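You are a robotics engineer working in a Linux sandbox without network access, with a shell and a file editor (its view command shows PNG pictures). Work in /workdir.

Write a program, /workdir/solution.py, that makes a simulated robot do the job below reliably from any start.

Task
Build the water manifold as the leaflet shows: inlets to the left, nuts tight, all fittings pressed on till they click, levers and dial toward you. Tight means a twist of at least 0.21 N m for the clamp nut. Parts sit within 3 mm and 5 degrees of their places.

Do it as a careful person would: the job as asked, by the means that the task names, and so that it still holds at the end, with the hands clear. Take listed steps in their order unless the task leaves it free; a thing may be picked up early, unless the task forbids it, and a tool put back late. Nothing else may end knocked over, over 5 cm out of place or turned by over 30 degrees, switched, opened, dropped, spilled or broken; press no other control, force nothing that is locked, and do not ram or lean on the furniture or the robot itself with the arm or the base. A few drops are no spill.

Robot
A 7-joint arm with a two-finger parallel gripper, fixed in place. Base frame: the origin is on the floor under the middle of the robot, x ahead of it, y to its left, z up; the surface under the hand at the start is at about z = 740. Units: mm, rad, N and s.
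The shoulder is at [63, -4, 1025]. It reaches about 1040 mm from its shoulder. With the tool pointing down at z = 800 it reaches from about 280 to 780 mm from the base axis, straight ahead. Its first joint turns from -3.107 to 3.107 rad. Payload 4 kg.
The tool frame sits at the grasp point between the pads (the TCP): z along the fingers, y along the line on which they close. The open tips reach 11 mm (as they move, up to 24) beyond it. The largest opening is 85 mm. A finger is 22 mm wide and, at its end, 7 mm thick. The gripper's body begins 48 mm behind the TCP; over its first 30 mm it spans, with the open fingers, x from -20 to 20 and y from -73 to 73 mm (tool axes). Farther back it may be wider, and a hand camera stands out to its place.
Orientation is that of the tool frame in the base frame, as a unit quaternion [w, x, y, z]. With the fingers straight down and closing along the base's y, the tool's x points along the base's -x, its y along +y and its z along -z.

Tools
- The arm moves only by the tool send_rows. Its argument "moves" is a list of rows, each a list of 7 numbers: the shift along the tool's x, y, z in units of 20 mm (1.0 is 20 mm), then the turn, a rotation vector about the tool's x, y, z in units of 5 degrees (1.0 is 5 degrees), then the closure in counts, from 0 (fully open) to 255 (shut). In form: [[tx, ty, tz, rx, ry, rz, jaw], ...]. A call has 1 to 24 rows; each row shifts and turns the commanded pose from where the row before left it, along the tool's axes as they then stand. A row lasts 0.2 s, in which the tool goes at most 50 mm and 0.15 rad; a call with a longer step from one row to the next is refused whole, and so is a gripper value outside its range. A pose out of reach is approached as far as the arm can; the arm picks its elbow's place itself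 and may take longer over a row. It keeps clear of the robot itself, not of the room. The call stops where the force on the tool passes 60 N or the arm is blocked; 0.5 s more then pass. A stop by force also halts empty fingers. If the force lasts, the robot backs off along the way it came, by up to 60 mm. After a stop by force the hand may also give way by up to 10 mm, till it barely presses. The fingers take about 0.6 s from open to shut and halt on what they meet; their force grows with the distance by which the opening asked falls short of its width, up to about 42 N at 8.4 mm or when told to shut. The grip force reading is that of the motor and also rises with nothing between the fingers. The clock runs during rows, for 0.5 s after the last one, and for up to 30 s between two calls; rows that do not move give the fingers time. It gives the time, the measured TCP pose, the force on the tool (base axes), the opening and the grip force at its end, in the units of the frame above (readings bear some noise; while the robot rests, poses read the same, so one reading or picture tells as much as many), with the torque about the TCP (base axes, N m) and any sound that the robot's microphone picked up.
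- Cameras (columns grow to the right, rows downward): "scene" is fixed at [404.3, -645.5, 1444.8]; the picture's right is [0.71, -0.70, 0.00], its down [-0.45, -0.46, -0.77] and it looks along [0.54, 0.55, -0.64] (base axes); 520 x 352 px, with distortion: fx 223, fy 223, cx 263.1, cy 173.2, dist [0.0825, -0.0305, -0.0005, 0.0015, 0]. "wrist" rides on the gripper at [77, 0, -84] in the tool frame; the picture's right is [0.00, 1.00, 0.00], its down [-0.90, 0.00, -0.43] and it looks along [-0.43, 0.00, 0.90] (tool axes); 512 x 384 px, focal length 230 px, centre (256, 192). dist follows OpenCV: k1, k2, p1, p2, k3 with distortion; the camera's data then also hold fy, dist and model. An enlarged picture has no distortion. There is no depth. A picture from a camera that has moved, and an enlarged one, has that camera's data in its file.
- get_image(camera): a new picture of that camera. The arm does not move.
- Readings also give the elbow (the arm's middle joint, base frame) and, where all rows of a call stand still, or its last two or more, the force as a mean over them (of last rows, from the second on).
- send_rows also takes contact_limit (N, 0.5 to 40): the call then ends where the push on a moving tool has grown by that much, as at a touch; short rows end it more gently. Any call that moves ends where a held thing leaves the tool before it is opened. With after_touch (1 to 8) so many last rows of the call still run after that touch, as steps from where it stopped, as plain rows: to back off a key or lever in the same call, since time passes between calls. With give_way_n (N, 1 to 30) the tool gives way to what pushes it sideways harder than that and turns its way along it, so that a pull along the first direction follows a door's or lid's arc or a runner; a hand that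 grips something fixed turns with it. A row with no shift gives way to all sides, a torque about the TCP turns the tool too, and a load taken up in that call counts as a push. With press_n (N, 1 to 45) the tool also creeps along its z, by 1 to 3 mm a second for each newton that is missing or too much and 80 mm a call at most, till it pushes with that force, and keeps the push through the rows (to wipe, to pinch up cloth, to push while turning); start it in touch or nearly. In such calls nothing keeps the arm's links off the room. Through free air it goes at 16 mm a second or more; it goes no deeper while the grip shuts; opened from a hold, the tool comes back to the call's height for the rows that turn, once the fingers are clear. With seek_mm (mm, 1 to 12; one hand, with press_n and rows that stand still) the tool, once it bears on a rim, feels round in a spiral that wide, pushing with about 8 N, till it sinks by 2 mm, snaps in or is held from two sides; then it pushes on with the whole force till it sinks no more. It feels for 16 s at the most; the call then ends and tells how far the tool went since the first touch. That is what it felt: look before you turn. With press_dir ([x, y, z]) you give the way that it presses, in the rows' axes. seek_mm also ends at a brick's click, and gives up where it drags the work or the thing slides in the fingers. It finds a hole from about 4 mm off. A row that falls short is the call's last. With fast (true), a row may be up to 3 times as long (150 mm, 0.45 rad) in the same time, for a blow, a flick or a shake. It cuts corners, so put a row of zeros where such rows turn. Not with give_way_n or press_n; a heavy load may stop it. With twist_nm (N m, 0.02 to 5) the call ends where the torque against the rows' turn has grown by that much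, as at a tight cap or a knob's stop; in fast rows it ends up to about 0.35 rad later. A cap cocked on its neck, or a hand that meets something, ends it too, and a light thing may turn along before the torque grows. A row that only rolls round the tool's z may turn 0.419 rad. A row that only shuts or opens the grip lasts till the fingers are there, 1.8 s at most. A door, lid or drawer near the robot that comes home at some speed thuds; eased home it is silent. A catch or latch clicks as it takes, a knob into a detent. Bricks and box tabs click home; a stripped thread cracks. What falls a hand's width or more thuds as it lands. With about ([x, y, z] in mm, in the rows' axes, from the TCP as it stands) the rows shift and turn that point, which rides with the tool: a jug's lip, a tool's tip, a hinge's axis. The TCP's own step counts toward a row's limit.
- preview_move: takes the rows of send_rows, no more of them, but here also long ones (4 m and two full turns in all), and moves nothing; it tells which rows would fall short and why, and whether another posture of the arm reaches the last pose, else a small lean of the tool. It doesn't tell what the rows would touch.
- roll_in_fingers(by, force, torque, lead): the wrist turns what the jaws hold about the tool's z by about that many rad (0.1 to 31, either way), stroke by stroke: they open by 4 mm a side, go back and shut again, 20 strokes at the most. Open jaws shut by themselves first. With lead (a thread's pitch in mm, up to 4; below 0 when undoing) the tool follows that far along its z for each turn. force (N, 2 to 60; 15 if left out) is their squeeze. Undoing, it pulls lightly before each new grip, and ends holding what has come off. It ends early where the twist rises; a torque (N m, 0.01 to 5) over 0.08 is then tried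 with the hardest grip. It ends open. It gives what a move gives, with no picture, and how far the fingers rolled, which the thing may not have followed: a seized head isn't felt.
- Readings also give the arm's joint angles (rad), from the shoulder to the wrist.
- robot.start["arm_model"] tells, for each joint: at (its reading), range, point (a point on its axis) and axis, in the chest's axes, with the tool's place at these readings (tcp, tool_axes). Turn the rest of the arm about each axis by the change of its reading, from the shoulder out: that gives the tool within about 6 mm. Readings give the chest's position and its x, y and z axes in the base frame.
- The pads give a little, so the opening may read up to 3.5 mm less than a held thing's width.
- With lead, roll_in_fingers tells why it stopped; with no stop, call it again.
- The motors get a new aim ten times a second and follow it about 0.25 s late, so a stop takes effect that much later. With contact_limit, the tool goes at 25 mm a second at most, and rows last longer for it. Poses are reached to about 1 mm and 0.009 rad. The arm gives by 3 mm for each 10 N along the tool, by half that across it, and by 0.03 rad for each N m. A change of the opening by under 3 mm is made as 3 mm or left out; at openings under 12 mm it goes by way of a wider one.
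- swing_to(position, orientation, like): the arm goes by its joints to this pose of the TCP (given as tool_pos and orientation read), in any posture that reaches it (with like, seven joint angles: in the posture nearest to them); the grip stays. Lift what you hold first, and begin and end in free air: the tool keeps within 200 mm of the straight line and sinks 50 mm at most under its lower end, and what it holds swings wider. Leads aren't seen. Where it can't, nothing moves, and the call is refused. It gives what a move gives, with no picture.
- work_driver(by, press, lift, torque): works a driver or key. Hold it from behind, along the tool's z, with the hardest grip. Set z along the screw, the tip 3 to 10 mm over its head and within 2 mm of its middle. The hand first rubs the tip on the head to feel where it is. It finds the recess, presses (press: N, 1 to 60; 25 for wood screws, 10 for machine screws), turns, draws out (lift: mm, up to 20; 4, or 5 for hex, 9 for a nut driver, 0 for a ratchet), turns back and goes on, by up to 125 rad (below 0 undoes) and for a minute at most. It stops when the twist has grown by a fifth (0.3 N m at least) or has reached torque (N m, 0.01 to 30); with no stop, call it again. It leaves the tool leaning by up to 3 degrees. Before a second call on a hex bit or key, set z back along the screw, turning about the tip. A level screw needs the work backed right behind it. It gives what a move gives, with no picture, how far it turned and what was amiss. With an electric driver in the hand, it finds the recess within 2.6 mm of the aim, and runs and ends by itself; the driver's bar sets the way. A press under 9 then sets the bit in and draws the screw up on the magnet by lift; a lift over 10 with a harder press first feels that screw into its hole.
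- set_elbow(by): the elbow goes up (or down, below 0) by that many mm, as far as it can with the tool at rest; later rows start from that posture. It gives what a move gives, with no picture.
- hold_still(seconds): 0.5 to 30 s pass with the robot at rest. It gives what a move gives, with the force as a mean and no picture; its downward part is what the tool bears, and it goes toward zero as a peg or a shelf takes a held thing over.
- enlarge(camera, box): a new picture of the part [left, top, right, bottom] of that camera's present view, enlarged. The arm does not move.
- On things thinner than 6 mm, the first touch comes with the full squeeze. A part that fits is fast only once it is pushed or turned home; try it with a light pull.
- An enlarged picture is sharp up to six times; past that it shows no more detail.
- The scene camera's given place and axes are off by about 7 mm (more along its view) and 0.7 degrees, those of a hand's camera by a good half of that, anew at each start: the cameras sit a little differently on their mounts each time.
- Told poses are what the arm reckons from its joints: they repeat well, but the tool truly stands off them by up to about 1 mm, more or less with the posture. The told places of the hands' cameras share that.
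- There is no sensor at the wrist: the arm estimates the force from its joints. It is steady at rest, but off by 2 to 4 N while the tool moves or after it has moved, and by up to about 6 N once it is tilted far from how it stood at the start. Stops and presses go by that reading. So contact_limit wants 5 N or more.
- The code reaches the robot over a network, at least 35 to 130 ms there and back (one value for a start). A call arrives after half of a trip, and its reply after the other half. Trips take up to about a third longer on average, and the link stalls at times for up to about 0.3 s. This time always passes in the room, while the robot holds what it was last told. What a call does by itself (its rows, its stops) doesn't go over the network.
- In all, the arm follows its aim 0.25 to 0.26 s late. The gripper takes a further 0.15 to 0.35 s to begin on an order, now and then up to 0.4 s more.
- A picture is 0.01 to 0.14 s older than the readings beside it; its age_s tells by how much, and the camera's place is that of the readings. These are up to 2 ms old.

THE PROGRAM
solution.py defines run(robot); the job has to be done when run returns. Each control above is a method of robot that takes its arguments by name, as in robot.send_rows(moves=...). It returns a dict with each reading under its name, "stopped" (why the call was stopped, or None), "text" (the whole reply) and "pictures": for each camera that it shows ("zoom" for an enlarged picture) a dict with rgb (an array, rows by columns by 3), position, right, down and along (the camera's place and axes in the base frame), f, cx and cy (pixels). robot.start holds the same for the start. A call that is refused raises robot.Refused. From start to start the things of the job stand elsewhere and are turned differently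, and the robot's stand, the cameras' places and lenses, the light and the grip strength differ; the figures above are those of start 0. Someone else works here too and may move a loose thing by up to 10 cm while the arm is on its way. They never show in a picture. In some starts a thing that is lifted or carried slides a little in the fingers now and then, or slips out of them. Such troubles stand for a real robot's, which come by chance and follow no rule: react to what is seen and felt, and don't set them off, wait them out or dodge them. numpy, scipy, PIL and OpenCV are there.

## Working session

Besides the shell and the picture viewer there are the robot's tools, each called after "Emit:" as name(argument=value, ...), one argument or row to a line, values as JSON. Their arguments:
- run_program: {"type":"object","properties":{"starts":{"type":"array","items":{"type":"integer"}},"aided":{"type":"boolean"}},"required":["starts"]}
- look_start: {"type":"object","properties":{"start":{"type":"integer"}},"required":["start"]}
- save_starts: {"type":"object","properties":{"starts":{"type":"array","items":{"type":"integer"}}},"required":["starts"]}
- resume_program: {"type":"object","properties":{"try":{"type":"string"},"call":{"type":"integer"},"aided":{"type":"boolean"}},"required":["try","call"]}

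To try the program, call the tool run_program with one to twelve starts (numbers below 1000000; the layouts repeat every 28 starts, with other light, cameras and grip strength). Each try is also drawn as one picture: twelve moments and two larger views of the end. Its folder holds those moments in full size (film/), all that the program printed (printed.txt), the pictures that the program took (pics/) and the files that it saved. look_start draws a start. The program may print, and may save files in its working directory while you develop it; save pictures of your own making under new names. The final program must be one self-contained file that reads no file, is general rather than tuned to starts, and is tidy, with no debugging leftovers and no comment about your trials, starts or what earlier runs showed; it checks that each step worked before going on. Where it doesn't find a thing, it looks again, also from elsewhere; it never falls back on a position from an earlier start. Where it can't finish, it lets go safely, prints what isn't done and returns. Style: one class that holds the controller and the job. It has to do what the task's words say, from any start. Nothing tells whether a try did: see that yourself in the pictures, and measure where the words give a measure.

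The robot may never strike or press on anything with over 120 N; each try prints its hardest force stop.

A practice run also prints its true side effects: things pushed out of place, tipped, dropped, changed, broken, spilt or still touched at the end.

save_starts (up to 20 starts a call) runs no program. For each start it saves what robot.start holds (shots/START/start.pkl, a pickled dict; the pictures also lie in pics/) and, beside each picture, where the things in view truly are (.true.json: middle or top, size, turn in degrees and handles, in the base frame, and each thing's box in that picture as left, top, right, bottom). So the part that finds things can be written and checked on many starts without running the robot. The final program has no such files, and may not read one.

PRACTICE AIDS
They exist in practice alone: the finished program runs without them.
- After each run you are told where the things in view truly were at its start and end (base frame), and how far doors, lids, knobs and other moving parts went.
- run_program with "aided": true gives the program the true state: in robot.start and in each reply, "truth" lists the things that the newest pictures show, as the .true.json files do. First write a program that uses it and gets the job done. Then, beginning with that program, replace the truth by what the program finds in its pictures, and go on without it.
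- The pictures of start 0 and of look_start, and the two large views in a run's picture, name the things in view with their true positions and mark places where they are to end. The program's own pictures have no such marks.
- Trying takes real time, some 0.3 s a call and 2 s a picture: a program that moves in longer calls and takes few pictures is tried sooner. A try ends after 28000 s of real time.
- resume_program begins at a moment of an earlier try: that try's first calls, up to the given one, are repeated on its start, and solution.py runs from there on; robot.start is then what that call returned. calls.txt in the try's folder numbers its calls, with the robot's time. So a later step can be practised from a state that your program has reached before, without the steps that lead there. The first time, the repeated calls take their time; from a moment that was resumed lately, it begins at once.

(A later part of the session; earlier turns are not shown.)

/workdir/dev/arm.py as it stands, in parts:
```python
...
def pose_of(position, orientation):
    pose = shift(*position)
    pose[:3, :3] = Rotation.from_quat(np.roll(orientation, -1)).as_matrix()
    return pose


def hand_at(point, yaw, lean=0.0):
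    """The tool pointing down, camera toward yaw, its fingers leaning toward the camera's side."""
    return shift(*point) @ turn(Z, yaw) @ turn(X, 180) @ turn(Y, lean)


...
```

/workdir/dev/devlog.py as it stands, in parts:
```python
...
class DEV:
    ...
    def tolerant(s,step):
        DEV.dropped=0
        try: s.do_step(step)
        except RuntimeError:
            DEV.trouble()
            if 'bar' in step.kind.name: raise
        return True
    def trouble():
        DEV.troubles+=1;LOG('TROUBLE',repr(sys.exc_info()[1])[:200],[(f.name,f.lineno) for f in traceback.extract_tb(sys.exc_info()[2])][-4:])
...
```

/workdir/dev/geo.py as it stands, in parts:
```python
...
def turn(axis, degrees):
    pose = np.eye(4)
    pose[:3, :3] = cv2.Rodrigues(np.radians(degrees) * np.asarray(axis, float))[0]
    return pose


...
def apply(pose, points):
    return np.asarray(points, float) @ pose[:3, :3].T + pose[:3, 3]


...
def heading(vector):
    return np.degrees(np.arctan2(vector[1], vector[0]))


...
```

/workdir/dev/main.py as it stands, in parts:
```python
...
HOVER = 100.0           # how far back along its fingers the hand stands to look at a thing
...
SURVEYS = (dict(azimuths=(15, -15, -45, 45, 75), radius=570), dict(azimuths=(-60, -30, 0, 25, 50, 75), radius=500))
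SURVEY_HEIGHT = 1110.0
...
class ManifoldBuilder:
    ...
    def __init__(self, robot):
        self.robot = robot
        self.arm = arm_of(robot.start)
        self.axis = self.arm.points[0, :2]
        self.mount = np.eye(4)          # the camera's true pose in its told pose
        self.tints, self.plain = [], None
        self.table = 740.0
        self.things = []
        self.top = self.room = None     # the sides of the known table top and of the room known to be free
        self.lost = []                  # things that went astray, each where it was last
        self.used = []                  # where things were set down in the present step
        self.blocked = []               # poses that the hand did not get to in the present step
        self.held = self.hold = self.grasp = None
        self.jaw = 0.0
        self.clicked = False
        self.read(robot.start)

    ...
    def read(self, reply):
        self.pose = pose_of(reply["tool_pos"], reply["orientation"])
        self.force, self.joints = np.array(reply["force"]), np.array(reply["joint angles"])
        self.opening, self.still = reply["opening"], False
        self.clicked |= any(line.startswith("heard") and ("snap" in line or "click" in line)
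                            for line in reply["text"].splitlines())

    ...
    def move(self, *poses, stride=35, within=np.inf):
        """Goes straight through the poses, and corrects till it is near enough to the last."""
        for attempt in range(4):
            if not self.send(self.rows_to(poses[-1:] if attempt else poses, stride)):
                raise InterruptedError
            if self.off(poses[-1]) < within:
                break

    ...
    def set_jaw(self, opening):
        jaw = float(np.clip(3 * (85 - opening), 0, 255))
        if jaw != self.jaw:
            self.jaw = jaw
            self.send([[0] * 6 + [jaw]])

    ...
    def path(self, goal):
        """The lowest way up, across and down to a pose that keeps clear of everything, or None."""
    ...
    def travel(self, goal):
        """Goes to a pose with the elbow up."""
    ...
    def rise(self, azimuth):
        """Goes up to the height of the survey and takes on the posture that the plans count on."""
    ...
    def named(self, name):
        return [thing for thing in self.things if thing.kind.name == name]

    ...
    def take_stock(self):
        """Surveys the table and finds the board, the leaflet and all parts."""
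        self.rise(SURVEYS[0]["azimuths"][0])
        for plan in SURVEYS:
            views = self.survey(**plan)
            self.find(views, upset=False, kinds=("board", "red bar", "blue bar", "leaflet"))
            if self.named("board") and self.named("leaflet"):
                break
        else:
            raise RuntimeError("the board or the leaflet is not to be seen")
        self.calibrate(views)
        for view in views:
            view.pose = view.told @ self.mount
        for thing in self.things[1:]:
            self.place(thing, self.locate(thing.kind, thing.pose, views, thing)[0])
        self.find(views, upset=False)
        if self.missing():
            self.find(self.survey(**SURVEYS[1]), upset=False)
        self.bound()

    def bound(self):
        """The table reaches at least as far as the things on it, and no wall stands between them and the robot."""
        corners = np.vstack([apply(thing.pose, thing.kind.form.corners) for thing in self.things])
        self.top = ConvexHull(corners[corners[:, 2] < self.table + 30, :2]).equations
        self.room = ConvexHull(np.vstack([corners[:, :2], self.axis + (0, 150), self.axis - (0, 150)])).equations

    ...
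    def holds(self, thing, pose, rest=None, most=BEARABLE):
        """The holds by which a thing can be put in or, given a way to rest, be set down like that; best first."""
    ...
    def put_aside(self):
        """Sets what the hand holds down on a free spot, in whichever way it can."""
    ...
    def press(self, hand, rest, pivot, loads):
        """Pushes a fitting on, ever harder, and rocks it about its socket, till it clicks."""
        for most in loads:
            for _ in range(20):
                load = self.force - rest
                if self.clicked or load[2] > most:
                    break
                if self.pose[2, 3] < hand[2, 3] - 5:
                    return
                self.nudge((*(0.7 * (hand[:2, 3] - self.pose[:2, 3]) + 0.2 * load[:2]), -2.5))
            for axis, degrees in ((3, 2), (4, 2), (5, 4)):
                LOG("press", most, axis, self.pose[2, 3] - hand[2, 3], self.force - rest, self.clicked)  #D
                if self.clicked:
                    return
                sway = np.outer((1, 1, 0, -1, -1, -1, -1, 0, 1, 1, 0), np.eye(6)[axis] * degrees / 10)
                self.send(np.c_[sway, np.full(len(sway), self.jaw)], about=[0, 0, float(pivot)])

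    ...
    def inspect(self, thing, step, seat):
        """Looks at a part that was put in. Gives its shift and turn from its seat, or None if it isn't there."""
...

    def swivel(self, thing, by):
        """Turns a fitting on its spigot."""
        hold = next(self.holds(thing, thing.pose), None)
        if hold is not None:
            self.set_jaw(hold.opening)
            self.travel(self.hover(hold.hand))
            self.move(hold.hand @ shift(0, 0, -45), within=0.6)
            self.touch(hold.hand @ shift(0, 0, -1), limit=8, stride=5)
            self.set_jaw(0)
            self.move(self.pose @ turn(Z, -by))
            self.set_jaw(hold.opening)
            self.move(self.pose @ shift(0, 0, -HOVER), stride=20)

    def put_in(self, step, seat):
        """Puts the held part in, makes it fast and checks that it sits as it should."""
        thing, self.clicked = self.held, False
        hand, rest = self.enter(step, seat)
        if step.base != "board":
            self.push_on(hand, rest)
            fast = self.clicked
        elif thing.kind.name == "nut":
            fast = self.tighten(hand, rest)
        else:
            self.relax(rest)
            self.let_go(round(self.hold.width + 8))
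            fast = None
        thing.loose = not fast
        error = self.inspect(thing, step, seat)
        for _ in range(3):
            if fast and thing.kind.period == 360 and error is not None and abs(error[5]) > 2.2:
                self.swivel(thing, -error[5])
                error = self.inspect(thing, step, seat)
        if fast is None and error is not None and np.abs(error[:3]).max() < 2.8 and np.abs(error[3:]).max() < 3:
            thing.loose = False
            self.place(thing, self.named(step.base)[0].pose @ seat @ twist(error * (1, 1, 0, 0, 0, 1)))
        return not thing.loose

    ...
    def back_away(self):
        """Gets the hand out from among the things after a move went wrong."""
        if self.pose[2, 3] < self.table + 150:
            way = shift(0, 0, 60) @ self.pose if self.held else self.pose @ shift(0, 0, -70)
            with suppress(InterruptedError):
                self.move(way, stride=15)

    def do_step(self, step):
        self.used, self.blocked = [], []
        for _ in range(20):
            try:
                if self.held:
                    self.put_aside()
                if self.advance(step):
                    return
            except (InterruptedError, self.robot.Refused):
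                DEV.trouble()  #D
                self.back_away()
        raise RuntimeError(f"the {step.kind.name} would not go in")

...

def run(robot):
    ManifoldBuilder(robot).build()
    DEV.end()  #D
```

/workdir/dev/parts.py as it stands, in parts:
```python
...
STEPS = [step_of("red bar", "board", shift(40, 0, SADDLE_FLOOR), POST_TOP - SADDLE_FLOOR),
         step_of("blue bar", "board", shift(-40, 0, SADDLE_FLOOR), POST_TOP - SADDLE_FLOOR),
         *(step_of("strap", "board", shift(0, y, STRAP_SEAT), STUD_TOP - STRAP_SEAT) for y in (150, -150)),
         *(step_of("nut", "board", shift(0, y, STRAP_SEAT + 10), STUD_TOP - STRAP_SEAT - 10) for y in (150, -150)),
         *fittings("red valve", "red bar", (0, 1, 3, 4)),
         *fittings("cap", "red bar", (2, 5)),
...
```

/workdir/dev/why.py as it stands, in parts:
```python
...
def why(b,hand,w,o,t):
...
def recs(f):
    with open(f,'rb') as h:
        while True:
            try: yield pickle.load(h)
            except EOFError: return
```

```bash
cd /workdir; for d in runs/027_start*; do echo "${d##*_}: $(grep 'inspect gauge\|grasp gauge' $d/log.txt | tail -3 | cut -d' ' -f4- | tr '\n' ';')"; done; ls runs/027_start17; cat runs/027_start17/printed.txt; sed -n 1,200p dev/geo.py | sed -n 150,200p
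```

```text
start1: grasp gauge [-0.4 0.5 -0.2 -0.1 0.1 0.1] 0.92;
start10: 
start11: 
start12: grasp gauge [-0.6 1.0 -1.0 0.8 0.2 -0.3] 0.95;grasp gauge [-0.0 0.1 0.5 0.0 -0.5 -0.0] 0.91;inspect gauge [-0.1 0.0 5.3 0.0 0.0 -0.4] 0.78;
start13: grasp gauge [1.2 -0.0 -0.2 -0.2 -0.2 0.2] 0.94;grasp gauge [0.0 -0.1 2.7 0.5 0.4 -0.1] 0.95;inspect gauge [-0.1 -0.3 3.9 -0.2 -0.2 -0.8] 0.71;
start14: grasp gauge [1.5 0.3 1.2 2.5 0.5 -0.4] 0.94;grasp gauge [0.0 0.3 -0.6 0.2 -2.0 -0.0] 0.96;inspect gauge [-0.4 -0.2 -0.6 -0.2 -0.1 1.6] 0.94;
start15: grasp gauge [-0.0 0.3 0.3 0.0 1.1 -0.7] 0.92;grasp gauge [-0.0 1.0 1.4 -0.2 0.3 -0.1] 0.93;inspect gauge [-0.5 0.0 4.3 -0.0 -0.3 -0.4] 0.72;
start16: grasp gauge [-0.3 -0.3 0.2 0.1 -0.3 1.4] 0.94;grasp gauge [-0.6 -0.0 0.1 0.0 -0.6 -0.0] 0.87;inspect gauge [-0.2 -0.3 1.4 -0.1 -0.2 0.5] 0.77;
start17: inspect gauge [-0.0 -0.0 2.0 -0.0 0.1 -3.2] 0.72;inspect gauge [-0.3 -0.0 3.3 -0.0 0.1 -3.5] 0.64;inspect gauge [-0.2 -0.0 2.8 -0.0 0.0 -3.5] 0.70;
start18: grasp gauge [-1.0 0.2 1.0 0.3 -0.2 -0.6] 0.97;grasp gauge [-0.4 -0.3 0.1 0.1 -0.5 0.0] 0.85;inspect gauge [-0.1 -0.0 5.8 -0.0 -0.0 0.1] 0.75;
start6: grasp gauge [0.4 -1.6 -0.1 -0.7 -0.2 -0.5] 0.95;grasp gauge [0.8 -0.1 1.3 0.1 -0.1 -0.0] 0.94;inspect gauge [0.2 -0.3 -1.1 -0.2 0.0 0.9] 0.90;
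start7: grasp gauge [0.9 -0.4 0.4 0.2 0.7 0.8] 0.93;grasp gauge [0.2 -0.3 0.7 0.2 -0.4 0.0] 0.90;inspect gauge [-0.1 -0.3 2.9 -0.3 -0.2 -0.1] 0.68;
calls.txt
chart1.jpg
chart2.jpg
chart3.jpg
chart4.jpg
film
film.png
fits
log.txt
pics
printed.txt
rec.pkl
solution.py
state0.pkl
state1.pkl
state10.pkl
state11.pkl
state12.pkl
state13.pkl
state14.pkl
state15.pkl
state16.pkl
state17.pkl
state2.pkl
state3.pkl
state4.pkl
state5.pkl
state6.pkl
state7.pkl
state8.pkl
state9.pkl
troubles 2 calls 1102 t 1907 cpu 46 wall 1848


def sample(image, pixels):
    pixels = pixels.astype(np.float32)
    return cv2.remap(image, pixels[..., 0], pixels[..., 1], cv2.INTER_LINEAR, borderMode=cv2.BORDER_REPLICATE)


def shown(view, points):
    """Which points of the camera's frame lie in the picture and beside the fingers."""
    pixels = np.clip(project(view, points), 0, view.size - 1).astype(int)
    return (points[..., 2] > 20) & (view.clear[pixels[..., 1], pixels[..., 0]] > 0)


def tones_of(rgb, grey):
    """Brightness and two colour differences, with the table's grey as zero."""
    r, g, b = np.moveaxis(cv2.GaussianBlur(rgb.astype(np.float32), (0, 0), 0.7) / grey.astype(np.float32), -1, 0)
    total = r + g + b + 0.3
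    return np.dstack([np.log(total / 3.3), (r - g) / total, (b - (r + g) / 2) / total])


def outline(form, seen_at, view, hiders=(), most=450):
    """Points on a shape's visible edges, with their normals in the picture and the paints on both sides."""
    back = inverse(seen_at)
    eye = back[:3, 3]
    facing = (form.planes[:, :3] @ eye + form.planes[:, 3] > 0)[form.faces]
    edges = np.flatnonzero((facing[:, 0] != facing[:, 1]) | (facing.all(1) & form.sharp))
    ends = project(view, apply(seen_at, form.ends[edges]))
    lengths = np.minimum(np.linalg.norm(ends[:, 1] - ends[:, 0], axis=1), 2000.0) + 1e-6
    marks = np.arange(0.5, lengths.sum(), max(2.0, lengths.sum() / (4 * most)))
    which = np.searchsorted(np.cumsum(lengths), marks)
    share = 1 - (np.cumsum(lengths)[which] - marks) / lengths[which]
    edge = edges[which]
    points = form.ends[edge, 0] + share[:, None] * (form.ends[edge, 1] - form.ends[edge, 0])
    local = apply(seen_at, points)
    pixels = project(view, local)
    normals = unit(ends[which, 1] - ends[which, 0])[:, ::-1] * (1, -1)
    keep = np.flatnonzero(shown(view, local))
    keep = keep[::len(keep) // (2 * most) + 1]
    for other, other_at in ((form, seen_at), *hiders):
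        other_back = inverse(other_at)
        slack = 1 - 0.7 / local[keep, 2] if other is form else 1 - 3.0 / local[keep, 2]
        keep = keep[cast(other, other_back[:3, 3], local[keep] @ other_back[:3, :3].T)[1] > slack]
    sides = [cast(form, eye, rays_of(view, pixels[keep] + s * normals[keep]) @ back[:3, :3].T)[0] for s in (-1.2, 1.2)]
    paints = np.where(np.array(sides) < 0, PAINT["none"], form.paints[np.array(sides)]).T
    crease = facing[edge[keep]].all(1) & (sides[0] == sides[1]) & (sides[0] == form.owner[edge[keep]])
    useful = (paints[:, 0] != paints[:, 1]) | (crease & ~TONES[paints[:, 0], 1:].any(1))
    keep = keep[useful]
    return Record(points=points[keep], pixels=pixels[keep], normals=normals[keep], paints=paints[useful],
                  scale=view.f / local[keep, 2], crease=crease[useful])
```

```bash
cd /workdir; sed -n 1,150p dev/geo.py; sed -n 200,260p dev/geo.py
```

```text
import heapq
from contextlib import suppress
from functools import lru_cache, partial
from itertools import islice, product
from types import SimpleNamespace as Record

import cv2
import numpy as np
from numpy.lib.stride_tricks import sliding_window_view
from scipy import ndimage
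from scipy.spatial import ConvexHull, cKDTree
from scipy.spatial.transform import Rotation

# ---------------------------------------------------------------- poses (4 x 4, mm and degrees)

X, Y, Z = np.eye(3)


def shift(x=0.0, y=0.0, z=0.0):
    pose = np.eye(4)
    pose[:3, 3] = x, y, z
    return pose


def turn(axis, degrees):
    pose = np.eye(4)
    pose[:3, :3] = cv2.Rodrigues(np.radians(degrees) * np.asarray(axis, float))[0]
    return pose


def twist(six):
    """A small pose from a shift and a rotation vector in degrees."""
    return shift(*six[:3]) @ turn(six[3:], 1.0)


def untwist(pose):
    return np.r_[pose[:3, 3], Rotation.from_matrix(pose[:3, :3]).as_rotvec(degrees=True)]


def inverse(pose):
    back = np.eye(4)
    back[:3, :3] = pose[:3, :3].T
    back[:3, 3] = -pose[:3, 3] @ pose[:3, :3]
    return back


def apply(pose, points):
    return np.asarray(points, float) @ pose[:3, :3].T + pose[:3, 3]


def unit(vectors):
    return vectors / np.maximum(np.linalg.norm(vectors, axis=-1, keepdims=True), 1e-9)


def between(first, last, spacing=25.0):
    """Poses on the straight way from one pose, which is left out, to another that is turned alike."""
    offset = last[:3, 3] - first[:3, 3]
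    return [shift(*(part * offset)) @ last for part in np.linspace(-1, 0, int(np.linalg.norm(offset) / spacing + 1.95))[1:]]


def heading(vector):
    return np.degrees(np.arctan2(vector[1], vector[0]))


def wrap(degrees, period=360.0):
    return (degrees + period / 2) % period - period / 2


# ---------------------------------------------------------------- shapes made of convex solids

# Paint: (log brightness, red-green, blue-yellow) against the table.
PAINTS = dict(none=(0, 0, 0), red=(-0.2, 0.5, -0.25), blue=(-0.2, -0.15, 0.4), brass=(-0.1, 0.13, -0.33),
              copper=(0, 0.3, -0.25), wood=(0.1, 0.07, -0.13), black=(-1.2, 0, 0), hole=(-1.2, 0, 0),
              white=(0.5, 0, 0), paper=(0.5, 0, 0), steel=(0, 0, 0))
PAINT = {name: index for index, name in enumerate(PAINTS)}
TONES = np.array(list(PAINTS.values()))


def prism(paint, section, low, high, taper=1.0, at=None):
    """A convex section drawn along z from low to high, its top scaled by taper."""
    section = np.asarray(section, float)
    ends = [np.c_[section * scale, np.full(len(section), z)] for scale, z in ((1.0, low), (taper, high))]
    corners = np.vstack(ends)
    return PAINT[paint], corners if at is None else apply(at, corners)


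def rod(paint, radius, low, high, taper=1.0, at=None, sides=24):
    angles = np.arange(sides) * 2 * np.pi / sides
    return prism(paint, radius * np.c_[np.cos(angles), np.sin(angles)], low, high, taper, at)


def block(paint, xs, ys, zs, at=None):
    (x0, x1), (y0, y1) = sorted(xs), sorted(ys)
    return prism(paint, [(x0, y0), (x1, y0), (x1, y1), (x0, y1)], *zs, at=at)


def shape(solids):
    """Collects the faces and edges of solids for drawing, ray casting and distances."""
    planes, first, ends, faces, owner = [], [], [], [], []
    for index, (_, corners) in enumerate(solids):
        n, base = len(corners) // 2, len(planes)
        low, high = corners[:n], corners[n:]
        up = np.cross(low[1] - low[0], low[2] - low[1])
        normals = unit(np.vstack([np.cross(np.roll(low, -1, 0) - low, high - low), up, up]))
        anchors = np.vstack([low, low[0], high[0]])
        normals *= np.sign(np.sum(normals * (anchors - corners.mean(0)), 1))[:, None]
        first.append(base)
        planes.extend(np.c_[normals, -np.sum(normals * anchors, 1)])
        for i in range(n):
            j = (i + 1) % n
            ends += [(low[i], low[j]), (high[i], high[j]), (low[j], high[j])]
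            faces += [(base + i, base + n), (base + i, base + n + 1), (base + i, base + j)]
            owner += [index] * 3
    planes, faces = np.array(planes), np.array(faces)
    sharp = np.sum(planes[faces[:, 0], :3] * planes[faces[:, 1], :3], 1) < 0.75
    corners = np.vstack([c for _, c in solids])
    middle = (corners.min(0) + corners.max(0)) / 2
    return Record(solids=solids, paints=np.array([p for p, _ in solids]), planes=planes, first=np.array(first),
                  ends=np.array(ends), faces=faces, owner=np.array(owner), sharp=sharp, corners=corners,
                  middle=middle, radius=np.linalg.norm(corners - middle, axis=1).max())


def cast(form, eye, rays):
    """The solid that each ray meets first (-1: none), and how many ray lengths away."""
    slope = rays @ form.planes[:, :3].T
    slope[np.abs(slope) < 1e-9] = 1e-9
    cross = -(form.planes[:, :3] @ eye + form.planes[:, 3]) / slope
    enter = np.maximum.reduceat(np.where(slope < 0, cross, -np.inf), form.first, axis=1)
    leave = np.minimum.reduceat(np.where(slope > 0, cross, np.inf), form.first, axis=1)
    enter[(enter > leave) | (enter < 0)] = np.inf
    depth = enter.min(1)
    return np.where(np.isfinite(depth), enter.argmin(1), -1), depth


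def distance(form, points):
    """A lower bound of each point's distance from a shape, below 0 inside it."""
    heights = points @ form.planes[:, :3].T + form.planes[:, 3]
    return np.maximum.reduceat(heights, form.first, axis=1).min(1)


# ---------------------------------------------------------------- pictures

def project(view, points):
    """Pixels of points that are given in the camera's frame."""
    return view.f * points[..., :2] / np.maximum(points[..., 2:], 1.0) + view.centre


def rays_of(view, pixels):
    return np.concatenate([(pixels - view.centre) / view.f, np.ones(pixels.shape[:-1] + (1,))], -1)


def find_edges(line, view, reach):
    """Looks across each outline point, up to reach mm, for the step that its two paints should make."""
    span = np.maximum(reach * line.scale, 2.5)
    steps = np.arange(-np.ceil(span.max()) - 2, np.ceil(span.max()) + 2.1, 0.5)
    across = line.pixels[:, None] + steps[:, None] * line.normals[:, None]
    along = line.normals[:, None, ::-1] * (1, -1)
    profile = sum(sample(view.tones, across + k * along) for k in (-1.2, 0, 1.2)) / 3
    slope, steps = profile[:, 4:] - profile[:, :-4], steps[2:-2]
    step = TONES[line.paints[:, 1]] - TONES[line.paints[:, 0]]
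    coloured = np.linalg.norm(step[:, 1:], axis=1) > 0.1
    dark = (TONES[line.paints, 0] < -1).sum(1) == 1
    step[:, 0] *= np.where(coloured & ~dark, 0.0, 0.3)
    strength = np.einsum("nsc,nc->ns", slope * (0.3, 1, 1), unit(step))
    plain = ~coloured & ~dark
    strength[plain] = np.linalg.norm(slope[plain] * (0.4, 1, 1), axis=2)
    rated = np.sqrt(np.maximum(strength, 0)) * np.exp(-0.35 * (steps / span[:, None]) ** 2)
    peak = (strength[:, 1:-1] >= strength[:, :-2]) & (strength[:, 1:-1] >= strength[:, 2:])
    rated = np.where(peak & (np.abs(steps[1:-1]) <= span[:, None]), rated[:, 1:-1], 0)
    rows, best = np.arange(len(rated)), rated.argmax(1) + 1
    before, top, after = (strength[rows, best + k] for k in (-1, 0, 1))
    offset = steps[best] + 0.25 * np.clip((after - before) / np.maximum(2 * top - before - after, 1e-6), -1, 1)
    weight = np.clip((top - 0.012) / 0.04, 0, 1) * (rated.max(1) > 0) * np.where(line.crease, 0.5, 1)
    return offset, weight


def align(sights, values, spread, reaches=(5, 3, 1.5, 1)):
    """Adjusts values till shapes' edges lie on the pictures' edges.

    Each sight is (shape, view, function from the values to the shape's pose in the camera, hiders).
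    Gives the values and the share of the outline that was found.
    """
    values, prior, found = np.array(values, float), np.array(values, float), 0.0
    stiffness = np.diag(1.0 / np.asarray(spread, float) ** 2)
    for reach in reaches:
        slopes, misses, weights, scales, worth = [], [], [], [], []
        for form, view, placed, hiders in sights:
            line = outline(form, placed(values), view, hiders)
            if len(line.points) < 5:
                continue
            offset, weight = find_edges(line, view, reach)
            moved = [project(view, apply(placed(values + 0.01 * d), line.points)) for d in np.eye(len(values))]
            slopes.append(np.sum((np.array(moved) - line.pixels) * line.normals, 2).T / 0.01)
            misses.append(offset)
            weights.append(weight)
            scales.append(line.scale)
            worth.append(np.where(line.crease, 0.3, 1))
        if not slopes:
            return values, 0.0
        slope, miss, weight, scale, worth = map(np.concatenate, (slopes, misses, weights, scales, worth))
        change = np.zeros(len(values))
        for width in np.geomspace(reach, 0.3 * reach, 6):
            trust = 0.1 * weight / (1 + ((miss - slope @ change) / np.maximum(width * scale, 0.7)) ** 2) ** 2
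            change = np.linalg.solve(slope.T * trust @ slope + stiffness,
                                     slope.T @ (trust * miss) + stiffness @ (prior - values))
        values = values + change
        near = np.abs(miss - slope @ change) < np.maximum(0.7 * scale, 1.0)
        found = float(np.average(near & (weight > 0.1), weights=worth))
    return values, found
```

```bash
cd /workdir; tail -22 runs/027_start17/log.txt | cut -c1-170; cat > /tmp/a5.py <<'E'
exec(open('/workdir/dev/why.py').read())
R=list(recs('/workdir/runs/027_start17/rec.pkl'))
for i,(c,a,r) in list(enumerate(R[1:]))[-62:-20]:
    if 'tool_pos' in r:
        P=pose_of(r['tool_pos'],r['orientation']);print(i+1,c,len(a.get('moves',[])),r['tool_pos'],round(heading(P[:3,0]),1),r['opening'],r['force'],r['ft_torque'][2])
E
timeout 100 python3 /tmp/a5.py; grep -c "" runs/027_start*/log.txt | head -0; grep -h "inspect .* valve" runs/027_start*/log.txt | awk '{print $(NF-1)}' | tr -d ']' | sort -n | uniq -c | tr '\n' ' '
```

```text
#1015 1791s p200 elbow 0.92 [0.1 1.1 0.7 1.4 0.4 1.2 -1.7]
#1016 1792s p200 elbow 0.94 [-0.2 1.0 0.3 1.4 0.8 1.3 -2.0]
#1019 1793s p202 grasp gauge [0.3 0.2 -0.5 -0.1 -0.8 0.3] 0.94
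#1022 1799s p202 down [-0.3 0.0 -0.1] [-0.1 -0.4 -0.6] [1.3 1.2 -0.3]
#1025 1803s p202 plan gauge [420.0 -400.0 773.0] mount yaw -30 lean 0 w 32 q [0.2 0.7 1.5 -2.0]
#1028 1810s p202 elbow 0.72 [-1.1 0.8 -0.6 1.4 0.4 1.1 0.0]
#1029 1811s p202 elbow 0.66 [-1.0 0.7 -0.2 1.4 0.2 1.1 0.2]
#1032 1813s p204 plan gauge [419.2 -399.6 773.0] mount yaw -31 lean 0 w 32 q [-0.2 0.2 1.1 0.2]
#1040 1824s p204 pick gauge 18.00 [-0.1 -0.1 0.4 0.1 -0.4 0.0]
#1046 1832s p206 grasp gauge [0.0 0.6 1.7 -0.8 0.6 -0.1] 0.98
#1046 1832s p206 aim gauge [418.1 -121.7 792.3] [-0.6 0.3 0.0] 0.80
#1052 1841s p206 enter gauge (0 0) 15.67 16.00 [-0.4 0.1] [1.4 2.3 5.7]
#1056 1845s p206 press 26 3 -0.57 [-3.1 1.2 27.8] False
#1057 1848s p206 press 26 4 -0.47 [-2.2 1.1 26.9] False
#1058 1851s p206 press 26 5 -0.47 [-2.1 -0.2 27.0] False
#1059 1854s p206   > send_rows None (heard: snap) [-1.2 1.0 23.5]
#1059 1854s p206 press 34 3 -1.67 [-1.0 0.8 24.8] True
#1066 1861s p208 inspect gauge [0.2 -0.1 0.5 -0.1 -0.0 -3.4] 0.73
#1079 1875s p210 inspect gauge [-0.0 -0.0 2.0 -0.0 0.1 -3.2] 0.72
#1090 1888s p212 inspect gauge [-0.3 -0.0 3.3 -0.0 0.1 -3.5] 0.64
#1100 1900s p214 inspect gauge [-0.2 -0.0 2.8 -0.0 0.0 -3.5] 0.70
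#1102 1907s p214 end
1041 send_rows 4 [419.3, -399.9, 811.2] -31.1 18.0 [-0.8, -0.5, -2.5] -0.04
1042 send_rows 3 [418.6, -399.6, 880.9] -31.2 18.0 [-1.6, -0.1, -1.5] 0.12
1043 send_rows 20 [418.7, -120.8, 914.7] -90.1 18.0 [-0.8, -1.3, 0.7] 0.17
1044 send_rows 2 [418.8, -122.4, 909.9] -90.0 17.6 [-1.3, 0.5, -0.3] 0.15
1047 send_rows 4 [418.2, -121.5, 865.3] -90.6 17.6 [-0.1, -0.9, -0.4] 0.08
1048 send_rows 2 [418.3, -121.4, 859.5] -90.1 17.6 [-0.8, -0.1, 0.8] 0.08
1049 send_rows 2 [418.6, -122.4, 859.5] -90.6 17.6 [-0.8, 0.5, 1.4] 0.07
1050 send_rows 2 [419.0, -120.8, 859.2] -90.0 17.6 [-0.9, -0.5, -1.1] 0.14
1051 send_rows 2 [419.0, -122.0, 860.1] -90.3 17.6 [-0.2, 0.2, -1.3] 0.19
1052 send_rows 13 [418.2, -121.6, 840.8] -90.3 17.6 [1.2, 2.5, 4.4] 0.15
1053 send_rows 2 [418.6, -121.7, 840.6] -90.4 17.6 [-1.2, 1.5, 11.8] 0.15
1054 send_rows 2 [418.6, -121.7, 840.5] -90.4 17.6 [-1.2, 1.9, 15.7] 0.16
1055 send_rows 2 [418.7, -121.7, 840.4] -90.4 17.6 [-2.2, 2.1, 20.2] 0.16
1056 send_rows 2 [418.9, -121.6, 839.9] -90.4 17.6 [-3.3, 1.4, 26.5] 0.16
1057 send_rows 11 [419.2, -121.6, 840.0] -90.5 17.6 [-2.4, 1.3, 25.6] 0.06
1058 send_rows 11 [419.2, -121.3, 840.0] -90.5 17.6 [-2.3, 0.0, 25.7] 0.07
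1059 send_rows 11 [419.3, -121.1, 838.8] -91.0 18.4 [-1.2, 1.0, 23.5] -0.36
1060 send_rows 2 [419.3, -121.1, 838.8] -91.1 18.4 [3.3, -0.1, 3.8] -0.4
1061 send_rows 2 [419.3, -121.1, 838.8] -91.1 18.4 [3.9, -0.2, 1.6] -0.43
1062 send_rows 1 [419.3, -121.0, 838.7] -91.8 24.4 [-0.8, -1.2, -1.0] 0.11
1063 send_rows 4 [417.0, -121.0, 863.0] -90.4 24.4 [-0.3, -0.6, -2.0] -0.08
1064 send_rows 4 [416.0, -122.3, 938.3] -90.4 24.4 [-0.2, -0.6, -2.0] 0.04
1067 send_rows 1 [415.9, -121.9, 938.0] -90.4 31.6 [0.0, -0.6, -2.0] 0.05
1068 send_rows 2 [418.9, -122.3, 939.9] -93.4 31.6 [-1.8, -1.1, -1.7] 0.1
1069 send_rows 3 [418.6, -121.6, 884.0] -93.4 31.6 [-1.4, -0.1, 0.5] 0.14
1070 send_rows 2 [419.2, -122.5, 885.6] -93.9 31.6 [0.4, -0.1, -1.4] 0.14
1071 send_rows 2 [418.9, -121.7, 883.8] -93.4 31.6 [-0.1, -1.1, -0.4] 0.14
1072 send_rows 2 [418.9, -121.7, 885.2] -93.4 31.6 [0.6, -0.4, -0.4] 0.12
1073 send_rows 10 [418.9, -122.4, 839.6] -93.4 31.6 [-1.1, 0.6, 0.4] 0.12
1074 send_rows 1 [419.2, -122.3, 839.8] -93.4 18.0 [0.7, 0.5, -0.2] 0.13
1075 send_rows 2 [419.1, -122.5, 839.7] -91.9 18.0 [1.0, 1.2, 0.0] -0.81
1076 send_rows 1 [418.7, -122.2, 839.6] -90.0 32.4 [0.8, 0.4, -0.1] 0.11
1077 send_rows 6 [418.1, -121.9, 940.4] -90.0 32.4 [-0.3, -0.5, -1.9] 0.11
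1080 send_rows 2 [419.2, -122.5, 940.7] -93.6 32.4 [-1.6, -0.7, -0.8] 0.1
1081 send_rows 3 [418.2, -121.3, 885.8] -93.1 32.4 [0.1, -0.1, -0.7] 0.09
1082 send_rows 2 [418.9, -122.6, 886.4] -93.6 32.4 [-0.6, 0.2, -0.6] 0.04
      1 -2.7       1 -2.4       1 -1.5       1 -1.4       1 -1.3       1 -1.2       3 -1.0       6 -0.9       2 -0.8       2 -0.7       3 -0.6       3 -0.5       3 -0.4       5 -0.3       5 -0.2       8 -0.1       2 -0.0       2 0.0       6 0.1       2 0.2       3 0.3       5 0.4       4 0.5       3 0.6       2 0.7       3 0.8       4 1.0       2 1.2       2 1.3       2 1.4       3 1.5       2 1.6       1 1.9       2 2.0       2 2.1       1 2.3       1 2.5       1 5.0 
```

```bash
cd /workdir; python3 - <<'E'
import re,glob,collections
C=collections.Counter()
for f in sorted(glob.glob('runs/02[678]_start*/log.txt')):
    L=open(f).read().splitlines();last=None;name=None;ins=[]
    for i,l in enumerate(L):
        w=l.split()
        if w[3]=='enter': name=w[4] if w[4] in('cap','gauge') else 'valve';last='enter'
        if w[3]=='press' and w[-1]=='False': last=(w[4],w[5])
        if 'heard: snap' in l: 
            C[name,last]+=1;ph=last
        if w[3]=='inspect' and ('valve' in l or 'gauge' in l):
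            y=float(l.split(']')[0].split()[-1])
            if abs(y)>2.0 or (ins and ins[-1]>i-3): print(f.split('/')[1],l[:70],ph);ins.append(i)
print(sorted(C.items(),key=str))
E
```

```text
026_start2 #368 869s p76 inspect red valve [-0.2 -0.4 0.3 -0.1 0.0 2.1] 0.85 ('26', '3')
026_start3 #542 1122s p104 inspect red valve [-0.2 -0.3 -0.4 -0.0 0.0 -2.5] 0.84 enter
026_start3 #555 1137s p106 inspect red valve [-0.2 -0.7 -0.3 0.0 0.1 1.7] 0.81 enter
026_start4 #287 749s p62 inspect red valve [-0.1 -0.2 0.7 -0.2 0.1 2.6] 0.88 ('26', '3')
026_start4 #297 760s p64 inspect red valve [-0.1 0.3 0.7 -0.2 0.0 -1.0] 0.82 ('26', '3')
026_start4 #378 868s p78 inspect red valve [-0.2 -0.2 0.2 -0.2 0.1 2.8] 0.87 enter
026_start4 #391 882s p80 inspect red valve [-0.1 0.3 0.7 -0.2 0.0 0.1] 0.80 enter
026_start4 #571 1130s p108 inspect red valve [-0.2 -0.1 0.2 -0.1 0.1 2.6] 0.84 enter
026_start4 #584 1144s p110 inspect red valve [-0.1 -0.1 0.4 -0.1 0.0 0.0] 0.84 enter
026_start4 #1175 1932s p208 inspect gauge [0.1 0.0 5.9 -0.0 -0.1 -2.1] 0.71 enter
026_start7 #1006 1757s p202 inspect blue valve [0.0 0.0 -0.7 -0.1 -0.0 -8.1] 0.90 enter
026_start7 #1016 1769s p204 inspect blue valve [0.0 -0.1 -0.5 0.1 -0.1 0.1] 0.90 enter
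027_start12 #355 839s p90 inspect red valve [-0.1 -0.4 -0.8 -0.1 0.0 2.3] 0.83 enter
027_start12 #368 854s p92 inspect red valve [-0.0 0.1 -0.1 -0.2 -0.0 -0.4] 0.76 enter
027_start12 #532 1077s p123 inspect red valve [-0.3 -0.2 -0.3 -0.0 0.1 2.1] 0.85 enter
027_start12 #761 1375s p161 inspect blue valve [0.0 -0.1 -0.7 0.0 -0.0 2.5] 0.93 enter
027_start12 #771 1387s p163 inspect blue valve [-0.0 0.3 -0.6 -0.3 -0.0 -0.1] 0.87 enter
027_start13 #381 894s p78 inspect red valve [-0.1 -0.4 -0.2 0.0 0.0 -2.7] 0.81 enter
027_start13 #391 906s p80 inspect red valve [-0.0 -0.5 0.5 0.2 -0.0 1.0] 0.86 enter
027_start15 #580 1182s p128 inspect red valve [-0.2 -0.0 -0.4 0.0 0.1 5.0] 0.82 enter
027_start15 #591 1195s p130 inspect red valve [-0.1 -0.3 -0.1 0.1 0.0 -2.4] 0.86 enter
027_start15 #600 1205s p132 inspect red valve [-0.0 -0.5 0.4 0.2 0.0 1.9] 0.82 enter
027_start17 #306 780s p82 inspect red valve [-0.1 -0.1 0.4 -0.2 0.0 2.1] 0.89 enter
027_start17 #1066 1861s p208 inspect gauge [0.2 -0.1 0.5 -0.1 -0.0 -3.4] 0.73 ('26', '5')
027_start17 #1079 1875s p210 inspect gauge [-0.0 -0.0 2.0 -0.0 0.1 -3.2] 0.72 ('26', '5')
027_start17 #1090 1888s p212 inspect gauge [-0.3 -0.0 3.3 -0.0 0.1 -3.5] 0.64 ('26', '5')
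027_start17 #1100 1900s p214 inspect gauge [-0.2 -0.0 2.8 -0.0 0.0 -3.5] 0.70 ('26', '5')
028_start20 #783 1258s p202 inspect blue valve [0.0 -0.1 0.1 -0.0 -0.1 14.8] 0.94 enter
028_start20 #796 1273s p204 inspect blue valve [0.1 0.2 -0.1 -0.2 -0.1 0.4] 0.93 enter
[(('cap', 'enter'), 31), (('cap', ('24', '3')), 3), (('gauge', 'enter'), 9), (('gauge', ('26', '3')), 2), (('gauge', ('26', '5')), 4), (('valve', 'enter'), 117), (('valve', ('26', '3')), 45), (('valve', ('26', '4')), 1), (('valve', ('26', '5')), 1)]
```

```bash
cd /workdir; cat > /tmp/a5.py <<'E'
exec(open('/workdir/dev/why.py').read())
for run,lo,hi in (('026_start7',1010,1016),('028_start20',789,795),('027_start15',585,591)):
  R=list(recs('/workdir/runs/%s/rec.pkl'%run));print(run)
  for i,(c,a,r) in list(enumerate(R[1:]))[lo:hi]:
    if 'tool_pos' in r:
        P=pose_of(r['tool_pos'],r['orientation']);print(i+1,c,len(a.get('moves',[])),r['tool_pos'],round(heading(P[:3,0]),1),r['opening'],r['force'],r['ft_torque'][2])
E
timeout 100 python3 /tmp/a5.py; for f in runs/02[678]_start*/log.txt; do grep -B3 -A6 "press 26 5.*False" $f | grep "inspect gauge" | head -1; done
```

```text
026_start7
1011 send_rows 1 [421.5, 34.1, 856.4] -23.4 13.6 [0.3, -0.3, 0.0] 0.04
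1012 send_rows 3 [421.7, 34.3, 856.4] -15.5 13.6 [-0.4, -0.5, 0.2] 0.02
1013 send_rows 1 [421.7, 34.3, 856.4] -15.1 28.0 [0.1, -1.3, 0.1] 0.05
1014 send_rows 6 [421.3, 34.5, 956.8] -15.1 28.0 [1.6, -3.1, 0.0] -0.03
028_start20
790 send_rows 10 [219.1, 445.0, 857.5] 59.6 28.1 [0.0, -1.3, 1.2] 0.08
791 send_rows 1 [219.1, 445.1, 857.7] 59.6 13.5 [0.1, -1.4, 1.3] 0.1
792 send_rows 3 [219.4, 445.1, 857.7] 45.0 13.5 [0.0, -0.9, 1.8] 0.12
793 send_rows 1 [219.3, 445.1, 857.5] 45.0 28.1 [-0.5, -0.9, 1.6] 0.09
794 send_rows 7 [219.4, 445.9, 957.6] 45.0 28.1 [-0.2, -0.3, -0.3] -0.13
027_start15
586 send_rows 1 [499.9, 178.0, 857.0] 5.2 13.5 [0.1, 1.0, 2.7] 0.11
587 send_rows 2 [499.8, 178.1, 857.0] 0.2 13.5 [0.2, 2.1, 2.9] 0.11
588 send_rows 1 [499.9, 178.1, 857.1] 0.2 28.1 [0.5, 2.3, 2.6] 0.08
589 send_rows 7 [499.6, 177.7, 958.1] 0.2 28.1 [-1.2, 1.5, 0.1] 0.01
#1155 1963s p207 inspect gauge [-0.2 -0.1 2.1 -0.0 -0.2 0.8] 0.71
#1051 1805s p182 inspect gauge [-0.4 0.3 4.0 0.1 -0.4 0.7] 0.83
#1066 1861s p208 inspect gauge [0.2 -0.1 0.5 -0.1 -0.0 -3.4] 0.73
#1206 2055s p214 inspect gauge [0.2 -0.3 -1.1 -0.2 0.0 0.9] 0.90
```

```bash
cd /workdir; python3 - <<'E'
import sys;sys.path.insert(0,'dev');from ed import *
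sub('main.py',[
("            for axis, degrees in ((3, 2), (4, 2), (5, 4)):\n","            for axis in (3, 4, 5):\n"),
("np.eye(6)[axis] * degrees / 10)","np.eye(6)[axis] / 5)"),
('''        error = self.inspect(thing, step, seat)
        for _ in range(3):
            if fast and thing.kind.period == 360 and error is not None and abs(error[5]) > 2.2:
                self.swivel(thing, -error[5])
                error = self.inspect(thing, step, seat)
        if fast is None''','''        if fast and "valve" in thing.kind.name:
            self.true_up(thing, step, 2.2)
            return True
        error = self.inspect(thing, step, seat)
        if fast is None'''),
('''    def swivel(self, thing, by):
        """Turns a fitting on its spigot."""
        hold = next(self.holds(thing, thing.pose), None)
        if hold is not None:
            self.set_jaw(hold.opening)''','''    def true_up(self, thing, step, within):
        """Turns a valve on its spigot till its lever is within so many degrees of facing the robot."""
        for _ in range(4):
            error = self.inspect(thing, step, step.seat)
            hold = next(self.holds(thing, thing.pose), None)
            if error is None or hold is None or abs(error[5]) < within:
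                return
            self.set_jaw(hold.opening)'''),
("            self.move(self.pose @ turn(Z, -by))\n","            self.move(self.pose @ turn(Z, error[5]))\n"),
])
cut('main.py','    def do_step(self, step):','def run(robot):','''    def persist(self, action, times):
        """Repeats an action till it tells of success, and backs away whenever it goes wrong."""
        for _ in range(times):
            try:
                if self.held:
                    self.put_aside()
                if action():
                    return True
            except (InterruptedError, self.robot.Refused):
                DEV.trouble()  #D
                self.back_away()
        return False

    def do_step(self, step):
        self.used, self.blocked = [], []
        if not self.persist(partial(self.advance, step), 20):
            raise RuntimeError(f"the {step.kind.name} would not go in")

    def review(self):
        """Takes a last look at each lever, as the valves turn freely on their spigots."""
        for step in STEPS:
            if "valve" in step.kind.name:
                home = self.named(step.base)[0].pose @ step.seat
                valve = min(self.named(step.kind.name), key=lambda thing: np.linalg.norm(thing.pose - home))
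                self.travel(hand_at(apply(home, (0, 0, 60 + HOVER)), heading(home[:3, 0]) - 90))
                self.true_up(valve, step, 3.0)
        return True

    def withdraw(self):
        self.travel(turn(Z, 15) @ hand_at((480, 0, SURVEY_HEIGHT), 0, 25))
        return True

    def build(self):
        done = 0
        try:
            if not self.persist(self.take_stock, 3):
                raise RuntimeError("the table could not be surveyed")
            for step in STEPS:
                DEV.step(self, done)  #D
                if DEV.stress and DEV.tolerant(self, step): continue  #D
                self.do_step(step)
                done += 1
            self.persist(self.review, 2)
        except RuntimeError as trouble:
            DEV.trouble()  #D
            print(f"Not finished: {trouble}. Still to be put in:", ", ".join(step.kind.name for step in STEPS[done:]))
        self.persist(self.withdraw, 3)


''')
sub('main.py',[
('''        self.rise(SURVEYS[0]["azimuths"][0])
        for plan in SURVEYS:''','''        self.things = []
        self.rise(SURVEYS[0]["azimuths"][0])
        for plan in SURVEYS:'''),
('''        self.bound()

''','''        self.bound()
        return True

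'''),
])
E
sed -n '/def true_up/,/def advance/p' dev/main.py; sed -n '/def persist/,$p' dev/main.py | tail -12; cat /tmp/s.py
```

```text
    def true_up(self, thing, step, within):
        """Turns a valve on its spigot till its lever is within so many degrees of facing the robot."""
        for _ in range(4):
            error = self.inspect(thing, step, step.seat)
            hold = next(self.holds(thing, thing.pose), None)
            if error is None or hold is None or abs(error[5]) < within:
                return
            self.set_jaw(hold.opening)
            self.travel(self.hover(hold.hand))
            self.move(hold.hand @ shift(0, 0, -45), within=0.6)
            self.touch(hold.hand @ shift(0, 0, -1), limit=8, stride=5)
            self.set_jaw(0)
            self.move(self.pose @ turn(Z, error[5]))
            self.set_jaw(hold.opening)
            self.move(self.pose @ shift(0, 0, -HOVER), stride=20)

    def put_in(self, step, seat):
        """Puts the held part in, makes it fast and checks that it sits as it should."""
        thing, self.clicked = self.held, False
        hand, rest = self.enter(step, seat)
        if step.base != "board":
            self.push_on(hand, rest)
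            fast = self.clicked
        elif thing.kind.name == "nut":
            fast = self.tighten(hand, rest)
        else:
            self.relax(rest)
            self.let_go(round(self.hold.width + 8))
            fast = None
        thing.loose = not fast
        if fast and "valve" in thing.kind.name:
            self.true_up(thing, step, 2.2)
            return True
        error = self.inspect(thing, step, seat)
        if fast is None and error is not None and np.abs(error[:3]).max() < 2.8 and np.abs(error[3:]).max() < 3:
            thing.loose = False
            self.place(thing, self.named(step.base)[0].pose @ seat @ twist(error * (1, 1, 0, 0, 0, 1)))
        return not thing.loose

    def advance(self, step):
                self.do_step(step)
                done += 1
            self.persist(self.review, 2)
        except RuntimeError as trouble:
            DEV.trouble()  #D
            print(f"Not finished: {trouble}. Still to be put in:", ", ".join(step.kind.name for step in STEPS[done:]))
        self.persist(self.withdraw, 3)


def run(robot):
    ManifoldBuilder(robot).build()
    DEV.end()  #D
import re,glob,collections,pickle,sys,numpy as np
def recs(f):
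    with open(f,'rb') as h:
        while True:
            try: yield pickle.load(h)
            except EOFError: return
C=collections.Counter();D=collections.Counter()
for f in sorted(glob.glob('runs/%s_*/log.txt'%sys.argv[1])):
    L=open(f).read().splitlines();key=None;slides=[];R=list(recs(f.replace('log.txt','rec.pkl')))[1:]
    dr=any('DROP' in l for l in L);ff=[]
    for l in L:
        m=re.search(r'plan (.*?) \[.*?\] (.*) yaw -?\d+ lean (\d+) w (\d+)',l)
        if m: plan=(m[1].split()[-1],'mount' if m[2]=='mount' else m[2].split()[-1])
        m=re.search(r'#(\d+) (\d+)s.* pick .* (\d+\.\d+) \[',l)
        if m: key=plan+(round(float(m[3])/6)*6,);C[key]+=dr;t0=int(m[2]);ff.append(R[int(m[1])-1][2]['finger_force'])
        if 'DROP' in l: D[key]+=1;slides.append('DROP%d'%(int(l.split()[1][:-1])-t0))
        m=re.search(r' grasp (.*?) \[(.*?)\]',l)
        if m:
            v=list(map(float,m[2].split()))
            if max(map(abs,v[:3]))>2.8 or abs(v[4])>4: slides.append('%s%s(%.0f,%.0f,%.0f)'%(m[1].split()[-1][0],key[1][0],v[0],v[2],v[4]))
    J=np.array([r['joint angles'] for _,_,r in R if 'joint angles' in r]);E=min(r['elbow'][2] for _,_,r in R if 'elbow' in r)
    print(f.split('/')[1][4:],'grip %.0f q3 %.1f elbow %d'%(np.median(ff),np.abs(J[:,2]).max(),E),' '.join(slides))
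print([(k,C[k],D[k]) for k in sorted(C) if C[k]])
```

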